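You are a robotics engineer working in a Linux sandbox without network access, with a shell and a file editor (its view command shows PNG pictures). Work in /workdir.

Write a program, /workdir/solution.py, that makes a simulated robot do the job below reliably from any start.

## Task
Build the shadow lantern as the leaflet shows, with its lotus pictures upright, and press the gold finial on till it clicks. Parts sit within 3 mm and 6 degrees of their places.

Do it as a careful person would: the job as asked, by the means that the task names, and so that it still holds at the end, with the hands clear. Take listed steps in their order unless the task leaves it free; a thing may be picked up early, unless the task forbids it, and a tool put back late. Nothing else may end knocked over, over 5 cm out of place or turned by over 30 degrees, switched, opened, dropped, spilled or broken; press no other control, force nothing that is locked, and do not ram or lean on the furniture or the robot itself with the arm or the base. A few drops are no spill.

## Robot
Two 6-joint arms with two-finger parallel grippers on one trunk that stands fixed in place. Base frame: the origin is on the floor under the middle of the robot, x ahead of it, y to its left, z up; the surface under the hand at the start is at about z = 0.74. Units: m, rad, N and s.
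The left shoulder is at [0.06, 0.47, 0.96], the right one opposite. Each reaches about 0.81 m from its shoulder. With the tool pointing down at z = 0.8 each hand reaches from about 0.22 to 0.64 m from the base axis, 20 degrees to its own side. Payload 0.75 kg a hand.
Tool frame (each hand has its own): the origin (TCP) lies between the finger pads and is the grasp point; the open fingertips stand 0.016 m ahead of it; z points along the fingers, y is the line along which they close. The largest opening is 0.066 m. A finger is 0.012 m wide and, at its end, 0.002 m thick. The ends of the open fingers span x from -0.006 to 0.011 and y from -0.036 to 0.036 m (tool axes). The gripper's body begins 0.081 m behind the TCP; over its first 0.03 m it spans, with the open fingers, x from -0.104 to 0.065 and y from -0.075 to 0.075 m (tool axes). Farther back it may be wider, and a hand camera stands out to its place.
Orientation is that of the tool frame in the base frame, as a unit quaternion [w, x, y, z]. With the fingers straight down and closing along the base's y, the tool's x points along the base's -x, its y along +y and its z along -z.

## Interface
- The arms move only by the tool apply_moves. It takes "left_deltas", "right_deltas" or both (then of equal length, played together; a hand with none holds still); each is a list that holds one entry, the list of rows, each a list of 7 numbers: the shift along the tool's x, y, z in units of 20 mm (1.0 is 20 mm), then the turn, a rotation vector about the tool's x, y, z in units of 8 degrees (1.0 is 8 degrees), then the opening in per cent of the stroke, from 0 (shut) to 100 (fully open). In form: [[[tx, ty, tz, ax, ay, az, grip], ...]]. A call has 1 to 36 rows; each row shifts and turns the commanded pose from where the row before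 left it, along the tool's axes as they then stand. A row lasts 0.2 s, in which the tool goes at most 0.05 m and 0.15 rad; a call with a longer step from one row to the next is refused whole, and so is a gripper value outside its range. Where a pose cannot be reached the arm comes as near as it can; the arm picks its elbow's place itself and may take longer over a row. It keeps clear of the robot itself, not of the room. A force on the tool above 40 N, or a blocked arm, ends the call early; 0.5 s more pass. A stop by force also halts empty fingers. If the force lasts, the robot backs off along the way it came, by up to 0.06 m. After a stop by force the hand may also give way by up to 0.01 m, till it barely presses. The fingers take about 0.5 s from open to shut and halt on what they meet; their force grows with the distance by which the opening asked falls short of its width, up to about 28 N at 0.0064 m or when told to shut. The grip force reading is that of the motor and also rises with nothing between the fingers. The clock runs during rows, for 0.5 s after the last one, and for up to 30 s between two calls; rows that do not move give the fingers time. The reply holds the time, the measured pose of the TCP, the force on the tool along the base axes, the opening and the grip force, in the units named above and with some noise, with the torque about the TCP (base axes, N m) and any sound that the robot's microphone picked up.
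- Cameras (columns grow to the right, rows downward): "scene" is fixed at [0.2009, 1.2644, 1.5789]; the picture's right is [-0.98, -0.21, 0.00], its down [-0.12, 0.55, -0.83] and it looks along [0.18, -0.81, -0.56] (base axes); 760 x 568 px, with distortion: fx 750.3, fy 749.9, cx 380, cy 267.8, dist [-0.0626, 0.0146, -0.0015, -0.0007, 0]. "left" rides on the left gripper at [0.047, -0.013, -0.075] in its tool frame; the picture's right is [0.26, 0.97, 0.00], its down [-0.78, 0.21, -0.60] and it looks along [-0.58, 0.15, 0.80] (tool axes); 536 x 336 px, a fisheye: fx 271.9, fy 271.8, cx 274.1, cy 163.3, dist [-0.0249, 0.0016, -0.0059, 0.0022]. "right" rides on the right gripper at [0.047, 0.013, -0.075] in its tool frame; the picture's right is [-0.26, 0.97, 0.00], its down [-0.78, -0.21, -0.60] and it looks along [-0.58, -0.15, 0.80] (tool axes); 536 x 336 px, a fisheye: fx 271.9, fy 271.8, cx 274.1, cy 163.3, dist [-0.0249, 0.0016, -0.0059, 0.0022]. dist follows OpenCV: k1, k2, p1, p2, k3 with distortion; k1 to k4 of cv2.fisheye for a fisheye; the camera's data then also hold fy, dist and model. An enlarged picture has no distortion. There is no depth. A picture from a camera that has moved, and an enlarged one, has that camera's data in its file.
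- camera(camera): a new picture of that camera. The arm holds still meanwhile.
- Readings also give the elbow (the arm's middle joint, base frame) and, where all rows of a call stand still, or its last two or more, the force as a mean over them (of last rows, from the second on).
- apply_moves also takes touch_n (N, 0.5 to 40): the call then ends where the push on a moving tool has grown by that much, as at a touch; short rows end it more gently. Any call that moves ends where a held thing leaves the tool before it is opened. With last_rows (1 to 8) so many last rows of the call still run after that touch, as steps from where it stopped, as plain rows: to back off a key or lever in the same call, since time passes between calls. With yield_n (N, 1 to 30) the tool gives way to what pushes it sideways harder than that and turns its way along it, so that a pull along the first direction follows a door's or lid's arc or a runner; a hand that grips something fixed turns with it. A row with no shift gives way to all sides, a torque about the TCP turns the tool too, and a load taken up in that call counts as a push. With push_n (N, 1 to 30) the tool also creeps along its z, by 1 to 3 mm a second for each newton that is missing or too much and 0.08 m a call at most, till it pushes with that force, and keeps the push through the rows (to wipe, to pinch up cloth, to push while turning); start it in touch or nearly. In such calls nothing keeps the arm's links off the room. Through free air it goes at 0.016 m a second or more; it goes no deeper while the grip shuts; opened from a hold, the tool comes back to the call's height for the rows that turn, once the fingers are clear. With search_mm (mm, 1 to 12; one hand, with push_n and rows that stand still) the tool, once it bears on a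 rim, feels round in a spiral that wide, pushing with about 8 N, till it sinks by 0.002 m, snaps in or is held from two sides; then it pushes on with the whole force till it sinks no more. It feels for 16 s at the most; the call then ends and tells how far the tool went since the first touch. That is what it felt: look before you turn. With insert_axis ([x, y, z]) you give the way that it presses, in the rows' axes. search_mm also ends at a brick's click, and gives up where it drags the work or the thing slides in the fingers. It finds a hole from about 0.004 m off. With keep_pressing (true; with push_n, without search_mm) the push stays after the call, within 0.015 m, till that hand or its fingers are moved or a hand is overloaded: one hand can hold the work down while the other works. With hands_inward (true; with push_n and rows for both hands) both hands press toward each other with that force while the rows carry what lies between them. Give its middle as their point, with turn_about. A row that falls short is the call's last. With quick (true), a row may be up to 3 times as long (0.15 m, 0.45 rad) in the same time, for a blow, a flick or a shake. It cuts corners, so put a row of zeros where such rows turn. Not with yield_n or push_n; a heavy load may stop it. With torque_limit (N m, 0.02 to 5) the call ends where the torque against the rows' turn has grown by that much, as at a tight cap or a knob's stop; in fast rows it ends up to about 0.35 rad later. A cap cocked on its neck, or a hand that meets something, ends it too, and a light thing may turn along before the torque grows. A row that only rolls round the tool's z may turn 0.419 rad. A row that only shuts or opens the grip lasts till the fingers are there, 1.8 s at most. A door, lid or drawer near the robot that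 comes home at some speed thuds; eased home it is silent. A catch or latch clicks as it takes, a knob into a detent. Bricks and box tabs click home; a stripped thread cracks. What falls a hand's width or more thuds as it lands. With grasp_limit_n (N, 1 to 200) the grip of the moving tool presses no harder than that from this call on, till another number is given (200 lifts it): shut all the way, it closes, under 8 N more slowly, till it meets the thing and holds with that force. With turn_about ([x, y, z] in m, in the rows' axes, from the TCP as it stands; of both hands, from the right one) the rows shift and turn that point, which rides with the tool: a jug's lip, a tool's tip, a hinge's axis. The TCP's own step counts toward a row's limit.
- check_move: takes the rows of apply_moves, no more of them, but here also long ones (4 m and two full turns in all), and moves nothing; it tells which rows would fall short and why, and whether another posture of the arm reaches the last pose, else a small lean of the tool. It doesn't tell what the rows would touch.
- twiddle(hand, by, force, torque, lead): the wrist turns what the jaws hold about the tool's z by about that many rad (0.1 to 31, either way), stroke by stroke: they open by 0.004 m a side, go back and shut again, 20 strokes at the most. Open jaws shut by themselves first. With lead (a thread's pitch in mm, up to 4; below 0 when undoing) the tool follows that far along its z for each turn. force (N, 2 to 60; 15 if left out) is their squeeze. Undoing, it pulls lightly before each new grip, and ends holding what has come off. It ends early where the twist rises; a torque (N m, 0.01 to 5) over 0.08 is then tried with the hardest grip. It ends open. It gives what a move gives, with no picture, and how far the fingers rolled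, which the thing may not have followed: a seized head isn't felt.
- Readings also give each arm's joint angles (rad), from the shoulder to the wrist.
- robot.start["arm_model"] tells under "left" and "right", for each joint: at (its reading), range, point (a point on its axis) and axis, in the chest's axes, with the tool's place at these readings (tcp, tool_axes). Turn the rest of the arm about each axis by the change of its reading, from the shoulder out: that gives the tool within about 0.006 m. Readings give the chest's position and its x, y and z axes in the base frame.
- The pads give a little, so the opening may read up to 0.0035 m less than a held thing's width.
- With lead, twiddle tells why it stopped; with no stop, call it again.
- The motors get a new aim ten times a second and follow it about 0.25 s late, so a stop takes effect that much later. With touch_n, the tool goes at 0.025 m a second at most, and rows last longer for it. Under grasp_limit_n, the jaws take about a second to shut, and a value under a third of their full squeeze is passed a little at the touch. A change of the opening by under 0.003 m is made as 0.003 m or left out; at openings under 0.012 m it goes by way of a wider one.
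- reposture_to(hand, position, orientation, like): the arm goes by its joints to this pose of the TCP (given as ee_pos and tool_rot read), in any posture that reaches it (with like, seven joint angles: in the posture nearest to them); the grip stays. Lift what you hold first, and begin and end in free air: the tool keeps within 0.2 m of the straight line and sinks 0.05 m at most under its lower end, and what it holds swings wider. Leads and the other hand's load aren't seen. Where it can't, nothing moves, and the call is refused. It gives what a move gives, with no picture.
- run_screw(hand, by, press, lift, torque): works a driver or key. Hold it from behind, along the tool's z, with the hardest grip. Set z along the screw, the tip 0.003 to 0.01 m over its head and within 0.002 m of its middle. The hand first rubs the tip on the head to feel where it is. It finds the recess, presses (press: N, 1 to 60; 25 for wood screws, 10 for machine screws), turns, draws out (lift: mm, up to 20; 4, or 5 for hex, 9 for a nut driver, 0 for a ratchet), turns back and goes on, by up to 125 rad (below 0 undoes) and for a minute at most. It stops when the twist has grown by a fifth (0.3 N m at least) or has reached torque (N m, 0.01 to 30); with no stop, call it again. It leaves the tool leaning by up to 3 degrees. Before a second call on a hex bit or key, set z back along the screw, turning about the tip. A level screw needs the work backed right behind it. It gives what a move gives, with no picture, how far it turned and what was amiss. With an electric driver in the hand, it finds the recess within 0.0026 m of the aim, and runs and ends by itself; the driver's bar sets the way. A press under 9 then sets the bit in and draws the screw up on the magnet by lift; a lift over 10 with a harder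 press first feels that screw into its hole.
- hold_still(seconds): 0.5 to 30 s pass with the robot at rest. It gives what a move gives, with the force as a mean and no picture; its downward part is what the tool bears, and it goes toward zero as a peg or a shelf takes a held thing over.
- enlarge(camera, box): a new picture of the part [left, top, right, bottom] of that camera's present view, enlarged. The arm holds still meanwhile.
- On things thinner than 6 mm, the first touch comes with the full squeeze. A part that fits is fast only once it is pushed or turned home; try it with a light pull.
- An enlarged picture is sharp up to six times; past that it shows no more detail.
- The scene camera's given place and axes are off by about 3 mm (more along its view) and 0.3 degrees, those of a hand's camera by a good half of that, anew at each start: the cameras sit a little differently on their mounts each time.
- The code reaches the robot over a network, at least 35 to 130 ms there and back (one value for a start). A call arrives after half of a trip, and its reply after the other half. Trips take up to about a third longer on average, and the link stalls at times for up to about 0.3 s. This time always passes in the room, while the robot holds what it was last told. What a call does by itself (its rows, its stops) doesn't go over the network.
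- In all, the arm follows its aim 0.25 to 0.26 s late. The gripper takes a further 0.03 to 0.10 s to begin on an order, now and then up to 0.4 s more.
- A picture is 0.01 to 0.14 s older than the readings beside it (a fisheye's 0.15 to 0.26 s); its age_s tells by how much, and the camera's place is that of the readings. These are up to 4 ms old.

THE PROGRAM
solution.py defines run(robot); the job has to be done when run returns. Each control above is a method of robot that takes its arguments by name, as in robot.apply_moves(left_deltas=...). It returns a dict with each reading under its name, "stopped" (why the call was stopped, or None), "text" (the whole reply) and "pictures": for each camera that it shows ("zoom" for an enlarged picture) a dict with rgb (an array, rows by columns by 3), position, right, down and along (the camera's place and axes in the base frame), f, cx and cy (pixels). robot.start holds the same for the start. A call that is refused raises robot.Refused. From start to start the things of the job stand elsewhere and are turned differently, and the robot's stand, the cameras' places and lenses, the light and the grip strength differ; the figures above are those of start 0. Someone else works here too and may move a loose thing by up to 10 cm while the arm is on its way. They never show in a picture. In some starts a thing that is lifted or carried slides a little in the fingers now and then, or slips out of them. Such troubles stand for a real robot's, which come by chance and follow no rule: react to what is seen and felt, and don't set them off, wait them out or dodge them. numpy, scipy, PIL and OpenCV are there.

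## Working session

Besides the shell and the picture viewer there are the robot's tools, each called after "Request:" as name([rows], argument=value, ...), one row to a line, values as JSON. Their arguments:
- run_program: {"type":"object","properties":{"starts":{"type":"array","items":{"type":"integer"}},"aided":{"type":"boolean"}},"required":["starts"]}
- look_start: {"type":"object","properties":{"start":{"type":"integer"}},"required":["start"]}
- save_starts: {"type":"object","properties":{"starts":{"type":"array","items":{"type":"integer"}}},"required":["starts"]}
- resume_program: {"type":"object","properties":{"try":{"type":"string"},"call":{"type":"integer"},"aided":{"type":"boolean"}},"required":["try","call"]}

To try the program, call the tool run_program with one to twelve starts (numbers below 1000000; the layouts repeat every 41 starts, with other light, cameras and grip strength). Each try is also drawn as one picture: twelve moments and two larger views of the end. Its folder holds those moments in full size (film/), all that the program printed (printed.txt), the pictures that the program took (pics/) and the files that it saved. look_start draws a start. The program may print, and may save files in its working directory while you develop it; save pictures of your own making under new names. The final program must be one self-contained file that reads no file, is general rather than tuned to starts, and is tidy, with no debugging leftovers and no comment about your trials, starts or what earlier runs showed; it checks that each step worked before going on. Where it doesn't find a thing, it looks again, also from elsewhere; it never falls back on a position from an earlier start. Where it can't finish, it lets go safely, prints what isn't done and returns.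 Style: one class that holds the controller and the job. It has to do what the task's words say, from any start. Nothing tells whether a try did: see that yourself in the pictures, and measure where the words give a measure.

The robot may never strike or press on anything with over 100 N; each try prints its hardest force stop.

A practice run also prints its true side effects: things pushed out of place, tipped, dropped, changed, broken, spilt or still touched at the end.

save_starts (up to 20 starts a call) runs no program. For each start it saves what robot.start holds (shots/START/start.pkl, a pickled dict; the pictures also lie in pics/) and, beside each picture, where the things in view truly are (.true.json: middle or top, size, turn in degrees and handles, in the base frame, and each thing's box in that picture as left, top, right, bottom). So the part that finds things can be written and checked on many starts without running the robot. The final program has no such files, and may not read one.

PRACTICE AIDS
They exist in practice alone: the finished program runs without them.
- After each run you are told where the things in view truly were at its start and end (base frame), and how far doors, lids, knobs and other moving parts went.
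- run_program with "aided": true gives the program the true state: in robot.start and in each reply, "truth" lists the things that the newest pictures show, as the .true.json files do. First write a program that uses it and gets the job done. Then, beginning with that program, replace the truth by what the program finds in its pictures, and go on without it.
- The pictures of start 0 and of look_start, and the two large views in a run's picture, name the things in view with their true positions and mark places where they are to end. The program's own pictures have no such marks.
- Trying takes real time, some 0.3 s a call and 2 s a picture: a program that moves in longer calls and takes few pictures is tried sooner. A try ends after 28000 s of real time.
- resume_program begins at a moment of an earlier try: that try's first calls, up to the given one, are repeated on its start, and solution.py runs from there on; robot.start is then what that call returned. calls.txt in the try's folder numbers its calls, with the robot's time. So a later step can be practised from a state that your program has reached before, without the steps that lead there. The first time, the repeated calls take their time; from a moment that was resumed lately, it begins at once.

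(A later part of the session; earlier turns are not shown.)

```bash
cd /workdir; cat src/b_vision.py src/d_motion.py | cut -c1-200 | head -c 29500
```

```text
# Vision: models are sought by their outlines and then fitted to the edges in the pictures.

def colour_maps(image):
    """How much each pixel looks like each of the colours; gold turns greenish where it mirrors something blue."""
    hue, saturation, value = np.moveaxis(cv2.cvtColor(image, cv2.COLOR_RGB2HSV), -1, 0)
    hue = (hue + 90) % 360 - 90
    lit = ramp(value, 0.06, 0.14)
    warm = ramp(hue, 16, 26) * ramp(hue, 80, 65) * lit
    greenish = ramp(hue, 55, 70) * ramp(hue, 170, 150) * ramp(saturation, 0.15, 0.3) * lit
    return [ramp(hue, -45, -30) * ramp(hue, 24, 14) * ramp(saturation, 0.18, 0.3) * lit,
            warm * ramp(saturation, 0.12, 0.22),
            ramp(saturation - 0.08 * warm, 0.28, 0.15) * ramp(value, 0.2, 0.35),
            np.maximum(warm * ramp(saturation, 0.38, 0.58), greenish),
            ramp(value, 0.4, 0.25) * ramp(saturation * value, 0.12, 0.07)]


def make_view(name, picture, pose, blockers, hands):
    image = cv2.GaussianBlur(np.ascontiguousarray(picture["rgb"]), (0, 0), 0.7)
    colours = [np.uint8(255 * shares) for shares in colour_maps(np.float32(image) / 255)]
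    return Record(name=name, pose=pose, parent=None, image=image, colours=colours, blockers=blockers, hands=hands,
                  focal=picture["f"], centre=np.array([picture["cx"], picture["cy"]]))


def project(view, points):
    """Pixels and depths of points."""
    local = (points - view.pose[:3, 3]) @ view.pose[:3, :3]
    depth = np.maximum(local[..., 2], MM)
    return view.focal * local[..., :2] / depth[..., None] + view.centre, depth


def in_picture(view, pixels):
    return np.all((pixels > 4) & (pixels < np.array(view.image.shape[1::-1]) - 5), axis=-1)


def read(image, pixels):
    """The values of an image at some pixels, from 0 to 1."""
    return np.float32(cv2.remap(image, np.float32(pixels), None, cv2.INTER_LINEAR, None, cv2.BORDER_REPLICATE)) / 255


def edge_points(view, thing, scene, count=200):
    """Points on the edges of a thing that the view should show, with their outward normals in the picture."""
    shape, pose = thing.shape, world(thing, view)
    itself, others = body(thing.name, shape, pose), [other for other in scene if other is not thing]
    eye = apply(inverse(pose), view.pose[:3, 3])[0]
    rays = eye - shape.edges[:, 0]
    facing = np.einsum("nkj,nj->nk", shape.edges[:, 2:4], rays / length(rays)[:, None])
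    contour = ((facing[:, 0] > 0) != (facing[:, 1] > 0)) & ~shape.rims
    sharp = (shape.edges[:, 2] * shape.edges[:, 3]).sum(1) < 0.6
    drawn = np.flatnonzero(contour | ((facing.min(1) > 0.1) & (sharp | shape.rims)))
    ends = project(view, apply(pose, shape.edges[drawn, :2]))[0]
    spans = np.append(0, np.cumsum(np.minimum(length(ends[:, 0] - ends[:, 1]), 1500)))
    step = np.clip(spans[-1] / count, 2.5, 2000 / count)
    places = np.interp(np.arange(step / 2, spans[-1], step), spans, np.arange(len(spans)))
    index = drawn[places.astype(int)]
    start, end, _, _, outward = np.moveaxis(shape.edges[index], 1, 0)
    local = start + (end - start) * (places % 1)[:, None]
    across = np.cross(local - eye, end - start)
    across *= (np.where((across * outward).sum(1) < 0, -1, 1) / (length(across) + 1e-12))[:, None]
    points = apply(pose, local)
    pixels, depths = project(view, points)
    normals = (across @ pose[:3, :3].T @ view.pose[:3, :3])[:, :2]
    seen = in_picture(view, pixels) & (depths > 0.02)
    expected = (seen & contour[index]).sum()
    seen[seen] = ~hidden(view.pose[:3, 3], points[seen], [itself, *others, *view.blockers])
    beyond = apply(pose, eye + 2 * (local + across * MM - eye))[seen]
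    telling = (contour[index[seen]] & ~hidden(view.pose[:3, 3], beyond, [itself])) | shape.rims[index[seen]]
    return Record(view=view, thing=thing, local=local[seen], points=points[seen], pixels=pixels[seen],
                  scale=view.focal / depths[seen], normals=(normals / (length(normals)[:, None] + 1e-12))[seen],
                  colours=shape.colours[index[seen]], rims=shape.rims[index[seen]], telling=telling,
                  expected=expected)


def match(edges, reach):
    """Finds for each edge point the best edge in the picture within reach (in metres) along its normal."""
    view, normals = edges.view, edges.normals
    edges.reach = int(np.clip(reach * np.median(edges.scale), 3, 40))
    steps = np.arange(-edges.reach - 3, edges.reach + 4.0)
    lines = edges.pixels[:, None] + normals[:, None] * steps[:, None]
    sideways = normals[:, None, ::-1] * [1.5, -1.5]
    profiles = sum(read(view.image, lines + k * sideways) for k in (-1, 0, 1)) / 3
    contrast = length(profiles[:, 4:-2] - profiles[:, 2:-4])
    inside = read(view.image, lines - normals[:, None] * 1.8 * MM * edges.scale[:, None, None])
    gold = edges.colours == GOLD
    own_colour = np.choose(edges.colours[:, None], colour_maps(profiles))[:, 1:-5]
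    own_colour = np.maximum(own_colour, colour_maps(inside)[GOLD][:, 1:-5] * (gold & ~edges.rims)[:, None])
    quality = ramp(contrast / (0.15 + profiles[:, 3:-3].max(2)), 0, 0.15) * (0.1 + 0.9 * own_colour)
    brightness, paleness = profiles.sum(2), profiles.min(2) / (profiles.max(2) + 0.01)
    quality[edges.rims & ~gold] *= (brightness[:, 5:-1] < brightness[:, 1:-5])[edges.rims & ~gold]
    quality[edges.rims & gold] *= ramp(paleness[:, 5:-1] - paleness[:, 1:-5], 0.04, 0.12)[edges.rims & gold]
    peaks = (contrast[:, 1:-1] >= contrast[:, :-2]) & (contrast[:, 1:-1] > contrast[:, 2:])
    scores = quality[:, 1:-1] * peaks * np.exp(-(steps[4:-4] / edges.reach) ** 2)
    rows, best = np.arange(len(scores)), scores.argmax(1) + 1
    before, peak, after = (contrast[rows, best + k] for k in (-1, 0, 1))
    fine = np.clip(0.5 * (before - after) / np.minimum(before - 2 * peak + after, -1e-6), -0.5, 0.5)
    edges.offsets = steps[best + 3] + fine
    edges.weights = quality[rows, best] * (scores.max(1) > 0) * (quality[rows, best] > 0.2)
    return edges


def matches(views, things, scene, reach):
    found = [edge_points(view, thing, scene) for view in views for thing in things]
    return [match(edges, reach) for edges in found if len(edges.points) > 2]


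def fit(views, things, free, scene, reaches=(6 * MM, 3 * MM, 1.5 * MM, 0.8 * MM)):
    """Moves the free nodes, given with the spread of their six coordinates, till the things match the views."""
    nodes = [node for node, _ in free]
    starts = np.array([node.pose for node in nodes])
    prior = np.concatenate([spread for _, spread in free]) ** -2.0
    for reach in reaches:
        found = matches(views, things, scene, reach)
        for round_ in range(5):
            normal = np.diag(prior)
            pull = prior * difference(starts, np.array([node.pose for node in nodes])).ravel()
            for edges in found:
                view, points = edges.view, apply(world(edges.thing, edges.view), edges.local)
                pixels, depths = project(view, points)
                misses = ((edges.pixels - pixels) * edges.normals).sum(1) + edges.offsets
                outward = (edges.normals * (pixels - view.centre)).sum(1)
                slopes = np.column_stack([view.focal * edges.normals, -outward]) / depths[:, None]
                slopes = slopes @ view.pose[:3, :3].T
                jacobian = np.zeros((len(points), len(prior)))
                for k, node in enumerate(nodes):
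                    sign = int(rides_on(edges.thing, node)) - int(view is node)
                    if sign:
                        axes = np.eye(3) if node.parent is None else world(node.parent)[:3, :3]
                        levers = np.cross(points - world(node)[:3, 3], slopes)
                        jacobian[:, 6 * k:6 * k + 6] = sign * np.hstack([slopes @ axes, levers @ axes])
                noise = max(0.6, 0.15 * MM * edges.scale.mean(), edges.reach / 3 * 0.7 ** round_)
                weights = 0.3 * edges.weights / (noise + misses ** 2 / noise) ** 2
                normal = normal + jacobian.T @ (jacobian * weights[:, None])
                pull = pull + jacobian.T @ (weights * misses)
            for node, change in zip(nodes, np.linalg.solve(normal, pull).reshape(-1, 6)):
                node.pose = nudged(node.pose, change)


def agreement(views, things, scene):
    """The share of the things' outlines and rims that the views bear out; no view outweighs the others."""
    counts = np.zeros((len(views), 3))
    for count, view in zip(counts, views):
        for edges in matches([view], things, scene, MM):
            close = np.abs(edges.offsets) < np.maximum(1, 0.4 * MM * edges.scale)
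            count += (ramp(edges.weights, 0.2, 0.5) * close)[edges.telling].sum(), edges.telling.sum(), edges.expected
    hits, total, expected = 60 / np.maximum(counts[:, 1], 60) @ counts
    return hits / max(total, 0.3 * expected, 20)


def seek(views, things, scene, poses, shifts, margin):
    """Tries the first thing at all poses and shifts; returns the poses, each at its best shift, best first."""
    moves = shifts if things[0].parent is None else shifts @ world(things[0].parent)[:3, :3].T
    results = []
    for pose in poses:
        things[0].pose = pose
        contrast, total = np.zeros(len(shifts)), 10
        for view, thing in product(views, things):
            edges = edge_points(view, thing, scene, 80)
            for colour in set(edges.colours[edges.telling]):
                use = edges.telling & (edges.colours == colour)
                pixels = project(view, edges.points[use, None] + moves)[0]
                step = (edges.normals * np.maximum(margin * edges.scale, 2)[:, None])[use, None]
                change = read(view.colours[colour], pixels - step) - read(view.colours[colour], pixels + step)
                contrast += (change * in_picture(view, pixels)).sum(0)
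                total += use.sum()
        results.append((contrast.max() / total, shift(*shifts[contrast.argmax()]) @ pose))
    return [pose for _, pose in sorted(results, key=lambda result: -result[0])]


def patches(views, colour, height, size, scene, count):
    """The places above the table where the views agree on a patch of this colour and size that is not yet known."""
    cell = 0.004
    places = np.stack(np.meshgrid(np.arange(0.17, 0.9, cell), np.arange(-0.58, 0.7, cell), TABLE + height), -1)[:, :, 0]
    votes, voters = np.zeros((2, *places.shape[:2]), np.float32)
    for view in views:
        unknown = np.full(view.image.shape[:2], 255, np.uint8)
        for thing in [*scene, *view.blockers]:
            for item in thing.shape.solids:
                pixels, depths = project(view, apply(world(thing), item.corners))
                if depths.min() > 0.01:
                    cv2.fillConvexPoly(unknown, cv2.convexHull(pixels.round().astype(np.int32)), 0)
        pixels = project(view, places)[0]
        valid = read(cv2.erode(unknown, np.ones((5, 5))), pixels) * in_picture(view, pixels)
        votes += valid * read(view.colours[colour], pixels)
        voters += valid
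    cells = round(size / cell) | 1
    shares = votes / (voters + 0.5)
    scores = cv2.blur(shares, (cells, cells)) - 0.7 * cv2.blur(shares, (3 * cells, 3 * cells))
    found = []
    while len(found) < count and scores.max() > 0.12:
        found.append(places[np.unravel_index(scores.argmax(), scores.shape)])
        scores[length(places - found[-1]) < max(size, 0.03)] = 0
    return found


class LanternBuilder:
    """Controls both arms and builds the lantern."""

    def __init__(self, robot):
        self.robot = robot
        self.random = np.random.default_rng(0)
        self.arms = [make_arm(name, robot.start) for name in ("left", "right")]
        self.things = []
        self.keep_out = UNSURVEYED
        self.base = body("base", BASE)
        self.parts = [Record(name=f"{name} {k + 1}", kind=kind, shape=kind.shape, pose=None, parent=None)
                      for (name, kind), count in zip(KINDS.items(), (2, 1, 4, 4, 1, 1)) for k in range(count)]
        self.seats = [*[make_seat("tea light", self.base, x, 0, 7.5, 0, 20) for x in (-27, 27)],
                      make_seat("drum", self.base, 0, 0, 66, 0, 52),
                      *[make_seat("post", self.base, x, y, 7.5, 0, 20) for x, y in CORNERS],
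                      *[make_seat("panel", self.base, 0, y, 27.3, 0, 135) for y in (-55, 55)],
                      *[make_seat("panel", self.base, x, 0, 27.3, 90, 135) for x in (-55, 55)],
                      make_seat("roof", self.base, 0, 0, 147.5, 0, 15),
                      make_seat("finial", self.base, 0, 0, 191.5, 0, 9)]
        self.seats[-1].ready = False
        self.clicked = False
        self.note(robot.start)

    # Moving the arms.

    def note(self, reply):
        """Takes over the readings of a reply."""
        for arm in self.arms:
            arm.reading = read_pose(reply, arm.name)
            arm.angles = reply[arm.name + "_joint angles"]
            arm.width = reply[arm.name + "_width"]
            arm.push = reply[arm.name + "_contact_force"][Z]
            arm.joints = solve(arm.given, arm.reading) + arm.offsets
            arm.pose = forward(arm, arm.joints)
        for sound in re.findall(r"\b(snap|click|pop)\b", reply.get("text", "")):
            self.clicked = sound != "pop" and self.seats[-1].ready
        self.reply = reply

    def other(self, arm):
        return self.arms[arm is self.arms[0]]

    def nearest(self, point):
        return min(self.arms, key=lambda arm: length(arm.shoulder - point))

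    def bodies(self, arm, joints=None):
        width = round(arm.width / MM)
        shapes = UPPER_ARM, FOREARM, gripper(width, width)
        poses = links(arm, arm.joints if joints is None else joints)
        return [body(arm.name, shape, pose) for shape, pose in zip(shapes, poses)]

    def obstacles(self, *ignored):
        return FURNITURE + [thing for thing in self.things if not any(rides_on(thing, x) for x in ignored)]

    def room(self, arm, postures):
        """For each posture, the distance of the arm and its load from everything else."""
        upper, fore, tool = links(arm, postures)
        other = self.other(arm)
        other_arm = [link for joints in [other.joints, *other.reserved] for link in self.bodies(other, joints)]
        obstacles = self.keep_out + self.obstacles(arm) + other_arm
        gaps = [clearance(self.bodies(arm)[2].shape, tool, obstacles), clearance(FOREARM, fore, obstacles),
                clearance(UPPER_ARM, upper, other_arm)]
        if arm.load:
            gaps.append(clearance(arm.load.shape, tool @ arm.load.pose, obstacles))
        return np.min(gaps, axis=0)

    def synchronise(self, arm):
        """Gives the arm an absolute aim near its present pose, so that relative rows start from a known one."""
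        tool = shift(z=0.01) @ arm.reading
        self.note(self.robot.reposture_to(hand=arm.name, position=tool[:3, 3].tolist(), like=arm.angles,
                                          orientation=np.roll(Rotation.from_matrix(tool[:3, :3]).as_quat(), 1).tolist()))
        arm.aim, arm.wish, arm.stopped = solve(arm.given, tool), arm.joints, False

    def follow(self, arm, path, pause=1, **options):
        """Leads the arm through postures, aiming ahead of each joint by the lag that friction and weight cause."""
        aims = [arm.aim]
        for joints in path:
            arm.rising = np.where(np.abs(joints - arm.wish) > 1e-4, joints > arm.wish, arm.rising)
            arm.wish = joints
            aim = joints - arm.offsets - sag(joints) + np.choose(arm.rising, arm.lag + [-FRICTION, FRICTION])
            count = int(rows_needed(forward(arm, np.array([aims[-1], aim])))[0]) + 1
            aims.extend(np.linspace(aims[-1], aim, count + 1)[1:])
        arm.aim = aims[-1]
        tools = forward(arm, np.array(aims + [arm.aim] * pause))
        steps = difference(inverse(tools[:-1]) @ tools[1:], np.eye(4))
        rows = np.column_stack([steps[:, :3] / 0.02, steps[:, 3:] / (8 * DEGREE), np.full(len(steps), arm.grip)])
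        for first in range(0, len(rows), 36):
            self.note(self.robot.apply_moves(**{arm.name + "_deltas": [rows[first:first + 36].tolist()]}, **options))
            if self.reply["stopped"]:
                arm.aim, arm.wish, arm.stopped = arm.joints - arm.offsets, arm.joints, True
                raise RuntimeError(f"the {arm.name} arm was stopped: {self.reply['stopped']}")

    def route(self, arm, goal, margin):
        """The stops of a free way to a posture, or None."""
        ends = np.array([arm.wish, goal])
        tools = forward(arm, ends)
        end_gaps = self.room(arm, ends)
        lifted = solve(arm, shift(z=np.array([[0.03], [0.07], [0.12], [0.18]])) @ tools).reshape(-1, 6)
        share = self.random.choice([0, 0.5, 1], (60, 1))
        raised = ends[0] + share * (goal - ends[0]) + self.random.normal([0, -0.35, 0.1, 0, 0, 0], 0.25, (60, 6))
        stops = np.vstack([lifted, raised, HOME])
        stops = np.vstack([ends, stops[np.isfinite(strain(stops))]])

        def free(postures):
            away = length(forward(arm, postures)[:, None, :3, 3] - tools[:, :3, 3])
            return self.room(arm, postures) >= np.minimum(margin, (0.8 * end_gaps - MM + 0.08 * away).min(1))

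        if free(between(*ends)).all():
            return [goal]
        stops = stops[free(stops)]
        costs = length((stops[:, None] - stops) * [1, 1, 1, 0.4, 0.4, 0.2]) + 0.2
        costs[0, 1] = 0
        cleared = set()
        for _ in range(80):
            before = dijkstra(costs, indices=0, return_predecessors=True)[1]
            if before[1] < 0:
                break
            chain = [1]
            while chain[0]:
                chain.insert(0, before[chain[0]])
            for leg in zip(chain, chain[1:]):
                if leg not in cleared and not free(between(*stops[list(leg)])).all():
                    costs[leg] = 0
                    break
                cleared.add(leg)
            else:
                return list(stops[chain[1:]])
        return None

    def travel(self, arm, goal, pause=0):
        """Takes the arm to a posture on a free way; tells whether there was one."""
        stops = self.route(arm, goal, 0.02) or self.route(arm, goal, 0.01)
        if stops:
            arm.lag[:] = 0
            self.follow(arm, np.vstack([paced(arm, *leg) for leg in zip([arm.wish] + stops, stops)]), pause)
        return bool(stops)

    def reach(self, arm, joints):
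        if not self.travel(arm, joints):
            raise RuntimeError(f"the {arm.name} arm has no free way")

    def park(self, arm):
        if np.abs(arm.wish - HOME).max() > 0.1:
            self.reach(arm, HOME)

    def glide(self, arm, tool, step=0.005, pause=1):
        """Moves the tool in a straight line."""
        start = forward(arm, arm.wish)
        change = difference(tool, start)
        count = int(max(length(change[:3]), 0.15 * length(change[3:])) / step) + 1
        path = [nudged(start, change * (k + 1) / count) for k in range(count)]
        self.follow(arm, solve(arm, np.array(path)), pause)

    def learn(self, arm, gain):
        """Corrects the lag of the joints, for the way each last turned, by a share of their present miss."""
        arm.lag[arm.rising, range(6)] += gain * (arm.wish - arm.joints)
        arm.lag = np.clip(arm.lag, -0.025, 0.025)

    def settle(self, arm, tool, start, point=np.zeros(3), least=1):
        """Strokes the tool from start to a pose at least so many times, till a point of it arrives on target."""
        goal = solve(arm, tool)
        back = solve(arm, start) - goal
        back = np.copysign(np.maximum(np.abs(back), 0.6 * FRICTION), back)
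        for stroke in range(6):
            self.follow(arm, goal + np.outer([1, 1, 0.75, 0.5, 0.25, 0], back), pause=3)
            if arm.push > 7 and arm.pose[Z, 3] > tool[Z, 3] + 5 * MM:
                raise RuntimeError(f"the {arm.name} hand has met something")
            self.learn(arm, 1 / (1.3 + stroke))
            if stroke + 1 >= least and length((apply(arm.pose, point) - apply(tool, point)) * [1, 1, 0.5]) < 1.1 * MM:
                break

    def wiggle(self, arm):
        """Presses the foot of the load gently to all sides, so that it slides off a chamfer."""
        forces = np.vstack([0.6 * turns(8)[[*range(8), 0], :3, X], np.zeros(3)])
        self.follow(arm, arm.wish + yielding(arm, arm.wish, arm.load.pose[:3, 3], forces), pause=3)

    def lower(self, arm, tool, step):
        """Lowers the tool to a pose step by step, wiggling where the load is held up; tells whether it got there."""
        free, wiggles = arm.push, 0
        for _ in range(40):
            height, held_up = arm.pose[Z, 3] - tool[Z, 3], arm.push > free + 3
            if height < (3 if held_up else 1.5) * MM or (held_up and wiggles):
                break
            if held_up:
                self.wiggle(arm)
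            else:
                self.learn(arm, 0.4 * (not wiggles))
                self.glide(arm, shift(z=max(height - step, -MM)) @ tool, 0.004, pause=3)
            wiggles = int(held_up)
        return height < 3 * MM

    def open_fingers(self, arm, width):
        """Sets the fingers to a width in millimetres."""
        arm.grip = 100 * width * MM / STROKE
        for _ in range(4):
            if abs(arm.width / MM - width) > 2.5:
                self.follow(arm, [], pause=2)

    def holds(self, arm, part):
        return part.kind.thickness / 2 < arm.width / MM < part.kind.thickness + 3

    def grip(self, arm, part):
        """Shuts the fingers on a part and makes it the arm's load."""
        arm.grip = 0
        for _ in range(4):
            before = arm.width
            self.follow(arm, [], pause=2, grasp_limit_n=part.kind.squeeze)
            if abs(arm.width - before) < 0.7 * MM:
                break
        if not self.holds(arm, part):
            self.open_fingers(arm, opening(part.kind, 8))
            raise RuntimeError(f"the {arm.name} hand missed the {part.name}")
        attach(part, arm)
        arm.load = part

    def release(self, arm):
        part, arm.load = arm.load, None
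        if part.parent is arm:
            attach(part, None)
        self.open_fingers(arm, self.widest(part, arm.pose))

    # Looking.

    def enlarge(self, arm, left, top, size):
        picture = self.robot.enlarge(camera=arm.name, box=[left, top, left + size, top + size])["pictures"]["zoom"]
        width = round(arm.width / MM)
        blockers = [body("fingers", fingers(width, width), arm.pose), PLATFORM, *self.bodies(self.other(arm))]
        return make_view(arm.name, picture, arm.pose @ arm.mount, blockers, {x.name: x.pose for x in self.arms})

    def snap(self, arm, points):
        """An enlarged picture of the part of the hand camera's view that holds the points."""
        frame = np.array(arm.lens["rgb"].shape[1::-1])
        pixels = np.clip(lens_pixels(arm, arm.pose @ arm.mount, points), 0, frame)
        size = int(np.clip(np.ptp(pixels, axis=0).max(), frame[0] / 6, frame[1]))
        left, top = np.clip((pixels.min(0) + pixels.max(0) - size) / 2, 0, frame - size).astype(int).tolist()
        return self.enlarge(arm, left, top, size)

    def panorama(self, arm):
        """Enlarged pictures of the band of the hand camera's view that lies beyond the fingers."""
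        size, middle = round(0.72 * arm.lens["f"]), round(arm.lens["cx"])
        return [self.enlarge(arm, left, 0, size) for left in (middle + size // 16 - size, middle - size // 16)]

    def vantage(self, arm, points, distance, slopes, merit=None, ignored=()):
        """Takes the hand camera where it sees the points from about a distance, at a slope from the vertical within
        a range of degrees; merit rates the candidate cameras and postures. Tells whether it got there."""
        if not arm.load:
            self.open_fingers(arm, STROKE / MM)
        limits = np.array([(-180, 180), slopes, (-180, 180), (-22, -6)]) * DEGREE
        bearings, tilts, rolls, dips = self.random.uniform(*limits.T, (6000, 4)).T
        ranges = self.random.uniform(1, 1.4, len(dips))
        cameras = (shift(*points.mean(0)) @ turn(Z, bearings) @ turn(Y, np.pi - tilts) @ shift(z=-distance * ranges)
                   @ turn(Z, rolls) @ turn(X, dips))
        postures = solve(arm, cameras @ inverse(arm.mount))
        costs = 0.3 * strain(postures) + 2 * ranges + 0.25 * length(postures - arm.wish)
        usable = np.isfinite(costs)
        if not usable.any():
            return False
        cameras, postures, costs = cameras[usable], postures[usable], costs[usable]
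        costs += 6 * cut_off(arm, cameras, points).mean(1) - (merit(cameras, postures) if merit else 0)
        best = []
        for batch in np.array_split(np.argsort(costs), len(costs) // 150 + 1):
            if len(best) < 60:
                best.extend(batch[self.room(arm, postures[batch]) > 0.025])
        best = np.array(best[:60], int)
        blockers = [thing for thing in self.things if thing not in ignored] + self.bodies(self.other(arm))
        costs[best] += [6 * hidden(cameras[k, :3, 3], points, blockers).mean() for k in best]
        return any(self.travel(arm, postures[k], pause=2) for k in best[np.argsort(costs[best])][:4])

    def look_round(self, arm, focus, frame, distance, slopes, count, ignored, facing=None):
        """Pictures of the frame points from different sides, taken where the focus points are in plain view and
        a plane with the normal facing is not seen edge on."""
        views, earlier = [], []

        def merit(cameras, postures):
            slants = 1 if facing is None else np.abs(directions(cameras[:, :3, 3], focus.mean(0))[:, 0] @ facing)
            return novelty(arm, focus.mean(0), earlier, cameras, postures) + 2 * ramp(slants, 0.15, 0.6)

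        for _ in range(count):
            if self.vantage(arm, focus, distance, slopes, merit, ignored):
                earlier.append(arm.joints)
                views.append(self.snap(arm, frame))
        return views

    def locate(self, views, things, poses, radius, leeway, tries=2):
        """Seeks the first of the things within a radius of some poses and fits it; returns how well the views agree.
        A held thing is sought in the plane of the pads, any other on the level and at the heights of its leeway."""
        step = max(radius / 10, 1.5 * MM)
        shifts = disc(radius, step)
        if things[0].parent in self.arms:
            shifts = shifts[:, [X, Z, Y]]
        else:
            levels = int(leeway[Z] / (2 * step))
            shifts = np.vstack([shifts + [0, 0, 2 * step * level] for level in range(-levels, levels + 1)])
        scene = self.things + [thing for thing in things if thing not in self.things]
        found, results = seek(views, things, scene, poses, shifts, max(step, 2.5 * MM)), []
        for things[0].pose, reach, bonus in [(poses[0], 1.5 * MM, 0.1)] + [(pose, 2.5 * step + MM, 0) for pose in found[:tries]]:
            copies = [Record(**vars(view)) for view in views]
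            free = [(things[0], leeway)] + [(view, spread(0.7, 0.7, 0.15, 0.15)) for view in copies if len(views) > 1]
            fit(copies, things, free, scene, np.geomspace(reach, 0.8 * MM, 5))
            results.append((agreement(copies, things, scene), bonus, things[0].pose))
        score, _, things[0].pose = max(results, key=lambda result: result[0] + result[1])
        return score

    def examine(self, part, poses, radius):
        """Looks closely at the place where a resting part should be, from more sides if in doubt, and fits it;
        tells whether it is there."""
        part.pose, views = poses[0], []
        arm = self.nearest(middle(part))
        self.park(self.other(arm))
        for enough in 0.65, 0.5:
            focus, frame = (outline(part) + middle(part)) / 2, outline(part, radius + 0.005)
            views += self.look_round(arm, focus, frame, 0.15 + part.shape.radius, (10, 55), 2, [part])
            score = self.locate(views, [part], poses, radius, spread(8, 10, 10, 10), 8)
            if score > enough:
                return True
            part.pose = poses[0]
            if score < 0.25:
                break
        return False
```

```bash
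cd /workdir; cat src/b_vision.py src/d_motion.py | tail -c +29501; cat src/e_survey.py
```

```text
    # Calibration and survey.

    def sight_base(self, view, doubt):
        """The pose of the base in a view whose own pose is in doubt by so many metres, or None."""
        trial, results = body("trial", BASE), []
        if self.base in self.things:
            guesses = [yawed(self.base.pose, -12, 12, 6) if doubt > 0.02 else [self.base.pose]]
        else:
            spots = patches([view], RED, 0.027, 0.13, [], 3)
            guesses = [yawed(shift(x, y, TABLE), first, first + 84, 6) for x, y, _ in spots for first in (-45, -135)]
        known, self.things = self.things, []
        for poses in guesses:
            score = self.locate([view], [trial], poses, doubt, spread(30, 30, 5, 5), 3)
            results.append((score, inverse(view.pose) @ trial.pose))
        self.things = known
        score, seen = max(results, key=lambda result: result[0], default=(0, None))
        return seen if score > 0.55 else None

    def adjust(self, sightings):
        """Finds the arms' errors and the pose of the base that best explain all sightings of the base; tells whether
        they do."""
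        start = self.base.pose
        own_priors = [np.full(6, 0.04), spread(2, 2, 0.2, 0.2), spread(2, 2, 0.3, 0.01)]
        priors = np.concatenate([spread(200, 0.01, 0.001, 30), *own_priors, *own_priors])

        def misses(values):
            result = [values / priors]
            for arm, errors in zip(self.arms, values[6:].reshape(2, -1)):
                true = corrected(arm, errors)
                for joints, seen in sightings[arm.name]:
                    base = forward(true, joints + true.offsets) @ true.mount @ seen
                    result.append(difference(base, nudged(start, values[:6])) / spread(0.4, 0.4, 0.12, 0.12))
            return np.concatenate(result)

        rough = least_squares(misses, 0 * priors, x_scale=priors).x
        values = least_squares(misses, rough, x_scale=priors, loss="soft_l1", f_scale=2).x
        self.base.pose = nudged(start, values[:6])
        for arm, errors in zip(self.arms, values[6:].reshape(2, -1)):
            arm.wish = arm.wish + errors[:6] - arm.offsets
            vars(arm).update(vars(corrected(arm, errors)))
        self.note(self.reply)
        return np.abs(misses(values)).max() < 8

    def gather_sightings(self, arm, sightings, count):
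        """Looks at the base from new postures till the arm has so many sightings; tells whether they all agree."""
        own, earlier, misses = sightings[arm.name], [], 0
        while len(own) < count:
            found = self.base in self.things
            doubt = 0.06 if len(own) < 2 else 0.03 if len(own) < 4 else 0.012
            centre = self.base.pose[:3, 3] + [0, 0, 0.02] if found else np.array([0.45, 0.07, TABLE])
            points = around(centre, 0.1 + doubt if found else 0.25)
            distance, slopes = (0.27, (0, 55)) if own else (0.36, (0, 35))
            self.vantage(arm, points, distance, slopes, partial(novelty, arm, centre, earlier))
            earlier.append(arm.joints)
            view = self.snap(arm, points)
            seen = self.sight_base(view, doubt)
            misses = misses + 1 if seen is None else 0
            if misses == 4:
                return False
            if seen is not None:
                if not found:
                    guess = view.pose @ seen
                    self.base.pose = shift(*guess[:2, 3], TABLE) @ turn(Z, np.arctan2(guess[Y, X], guess[X, X]))
                    self.things.append(self.base)
                own.append((arm.joints - arm.offsets, seen))
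                if not self.adjust(sightings):
                    return False
        return True

    def calibrate(self):
        """Learns from the base where the tools and cameras truly are. The first arm looks once more at the end, so
        that it shows if the base was moved in between."""
        left, right = self.arms
        for _ in range(4):
            self.things, sightings = [], {arm.name: [] for arm in self.arms}
            self.adjust(sightings)
            for arm, count in (left, 8), (right, 9), (left, 9):
                self.park(self.other(arm))
                if not self.gather_sightings(arm, sightings, count):
                    break
            else:
                return
        raise LookupError("the lantern base was not found")

    def overview(self):
        """Pictures of the whole table, each part of it from several sides."""
        views = []
        for arm in self.arms:
            self.park(self.other(arm))
            side = np.sign(arm.shoulder[Y])
            cells = np.array(list(product(np.arange(0.2, 0.7, 0.04), 0.06 + side * np.arange(0, 0.57, 0.04), [TABLE])))
            earlier = []

            def gain(cameras):
                rays = directions(cameras[:, :3, 3], cells)
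                worth = in_band(arm, cameras, cells) * ramp(rays[..., Z], 0.55, 0.8)
                for seen, old_rays in earlier:
                    worth *= 1 - seen * (1 - 0.4 * ramp(length(rays - old_rays), 0, 0.5))
                return worth

            for x, y in (0.33, 0.4), (0.55, 0.4), (0.55, 0.18), (0.33, 0.18), (0.44, 0.3):
                centre = np.array([[x, 0.06 + side * y, TABLE]])
                if self.vantage(arm, centre, 0.36, (0, 40), lambda cameras, _: 25 * gain(cameras).mean(1)):
                    camera = arm.pose @ arm.mount
                    earlier.append((in_band(arm, camera, cells), directions(camera[:3, 3], cells)))
                    views += self.panorama(arm)
        return views

    def floor(self, points):
        """The height of the table, board or base under each of the points."""
        level = points * [1, 1, 0] + [0, 0, TABLE + 0.005]
        heights = np.full(len(points), TABLE)
        for thing in self.things:
            if thing.shape is BOARD or thing.shape is BASE:
                top = TABLE + (0.01 if thing.shape is BOARD else 0.027)
                heights[outside(thing.shape, apply(inverse(thing.pose), level)) < 0] = top
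        return heights

    def spots(self, views, cue, count):
        return patches(views, *cue, [thing for thing in self.things if thing.shape is not BOARD], count)

    def find(self, part, views):
        """Examines the spots where the views suggest a loose part; takes it into the scene if it is there."""
        spots = [(rank, x, y, cue[2]) for cue in part.kind.cues
                 for rank, (x, y, _) in enumerate(self.spots(views, cue, 3))]
        for _, x, y, size in sorted(spots, key=lambda spot: spot[0]):
            poses = [resting(part.shape, stance, x, y, self.floor) for stance in part.kind.stances]
            if self.examine(part, poses, 0.012 + size / 5):
                self.things.append(part)
                return True
        return False

    def find_board(self, views, kind, rack_shape, slots):
        """Looks for the board whose rack holds the parts of a kind."""
        board = body(kind + " board", BOARD)
        parts = [part for part in self.parts if part.kind is KINDS[kind]]
        group = [board, body(kind + " rack", rack_shape, parent=board), *parts]
        for part, slot in zip(parts, slots):
            part.pose, part.parent = shift(*np.array([*slot, 10]) * MM), board
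        results = []
        for x, y, _ in self.spots(views, (WOOD, 0.01, 0.24), 3):
            board.pose = shift(x, y, TABLE) @ turn(Z, -np.pi / 2)
            if self.floor(board.pose[None, :3, 3])[0] == TABLE:
                near = showing(views, board, self.things, 8)
                score = self.locate(near, group, yawed(board.pose, -20, 20, 4), 0.07, spread(10, 2, 0.2, 3), 1)
                results.append((score, board.pose))
        score, board.pose = max(results, key=lambda result: result[0], default=(0, None))
        if score > 0.45:
            self.things += group

    def find_leaflet(self, views):
        leaflet = body("leaflet", LEAFLET, shift(0.7, self.base.pose[Y, 3], TABLE) @ turn(Z, -np.pi / 2))
        near = showing(views, leaflet, self.things, 8)
        self.locate(near, [leaflet], yawed(leaflet.pose, -24, 24, 6), 0.16, spread(20, 2, 0.3, 5))
        score = self.locate(near, [leaflet], [leaflet.pose], 0.03, spread(10, 2, 0.5, 3))
        if score > 0.3:
            self.things.append(leaflet)

    def relocate(self, thing):
        """Finds the base or a board anew, with what stands in it, in case it has been moved."""
        arm = min(self.arms, key=lambda arm: (arm.load is not None, length(arm.shoulder - middle(thing))))
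        group = [thing] + [other for other in self.things if other.parent is thing]
        before, frame = thing.pose, around(middle(thing), thing.shape.radius + 0.1)
        self.park(self.other(arm))
        for _ in range(2):
            views = self.look_round(arm, around(middle(thing), 0.1), frame, 0.36, (0, 50), 2, group)
            self.locate(views, group, [before, *yawed(before, -30, 30, 5)], 0.11, spread(20, 0.01, 0.001, 5))
            if self.locate(views, group, [thing.pose], 0.02, spread(5, 0.01, 0.001, 3)) > 0.45:
                return
            thing.pose = before

    def take_stock(self):
        """Finds the leaflet, the boards and all parts, looking at the table from new sides while some are missing."""
        views = []
        for _ in range(4):
            views = self.overview() + views[:20]
            known = [thing.name for thing in self.things]
            if "leaflet" not in known:
                self.find_leaflet(views)
            for kind, rack, slots in ("post", POST_RACK, POST_SLOTS), ("panel", PANEL_RACK, PANEL_SLOTS):
                if kind + " board" not in known:
                    self.find_board(views, kind, rack, slots)
            if sum(thing.shape is BOARD or thing.shape is LEAFLET for thing in self.things) == 3:
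                self.keep_out = LOOSE_THINGS
                missing = [part for part in self.parts if part not in self.things]
                if all([self.find(part, views) for part in sorted(missing, key=lambda part: -part.shape.radius)]):
                    return
        raise LookupError("not everything was found on the table")
```

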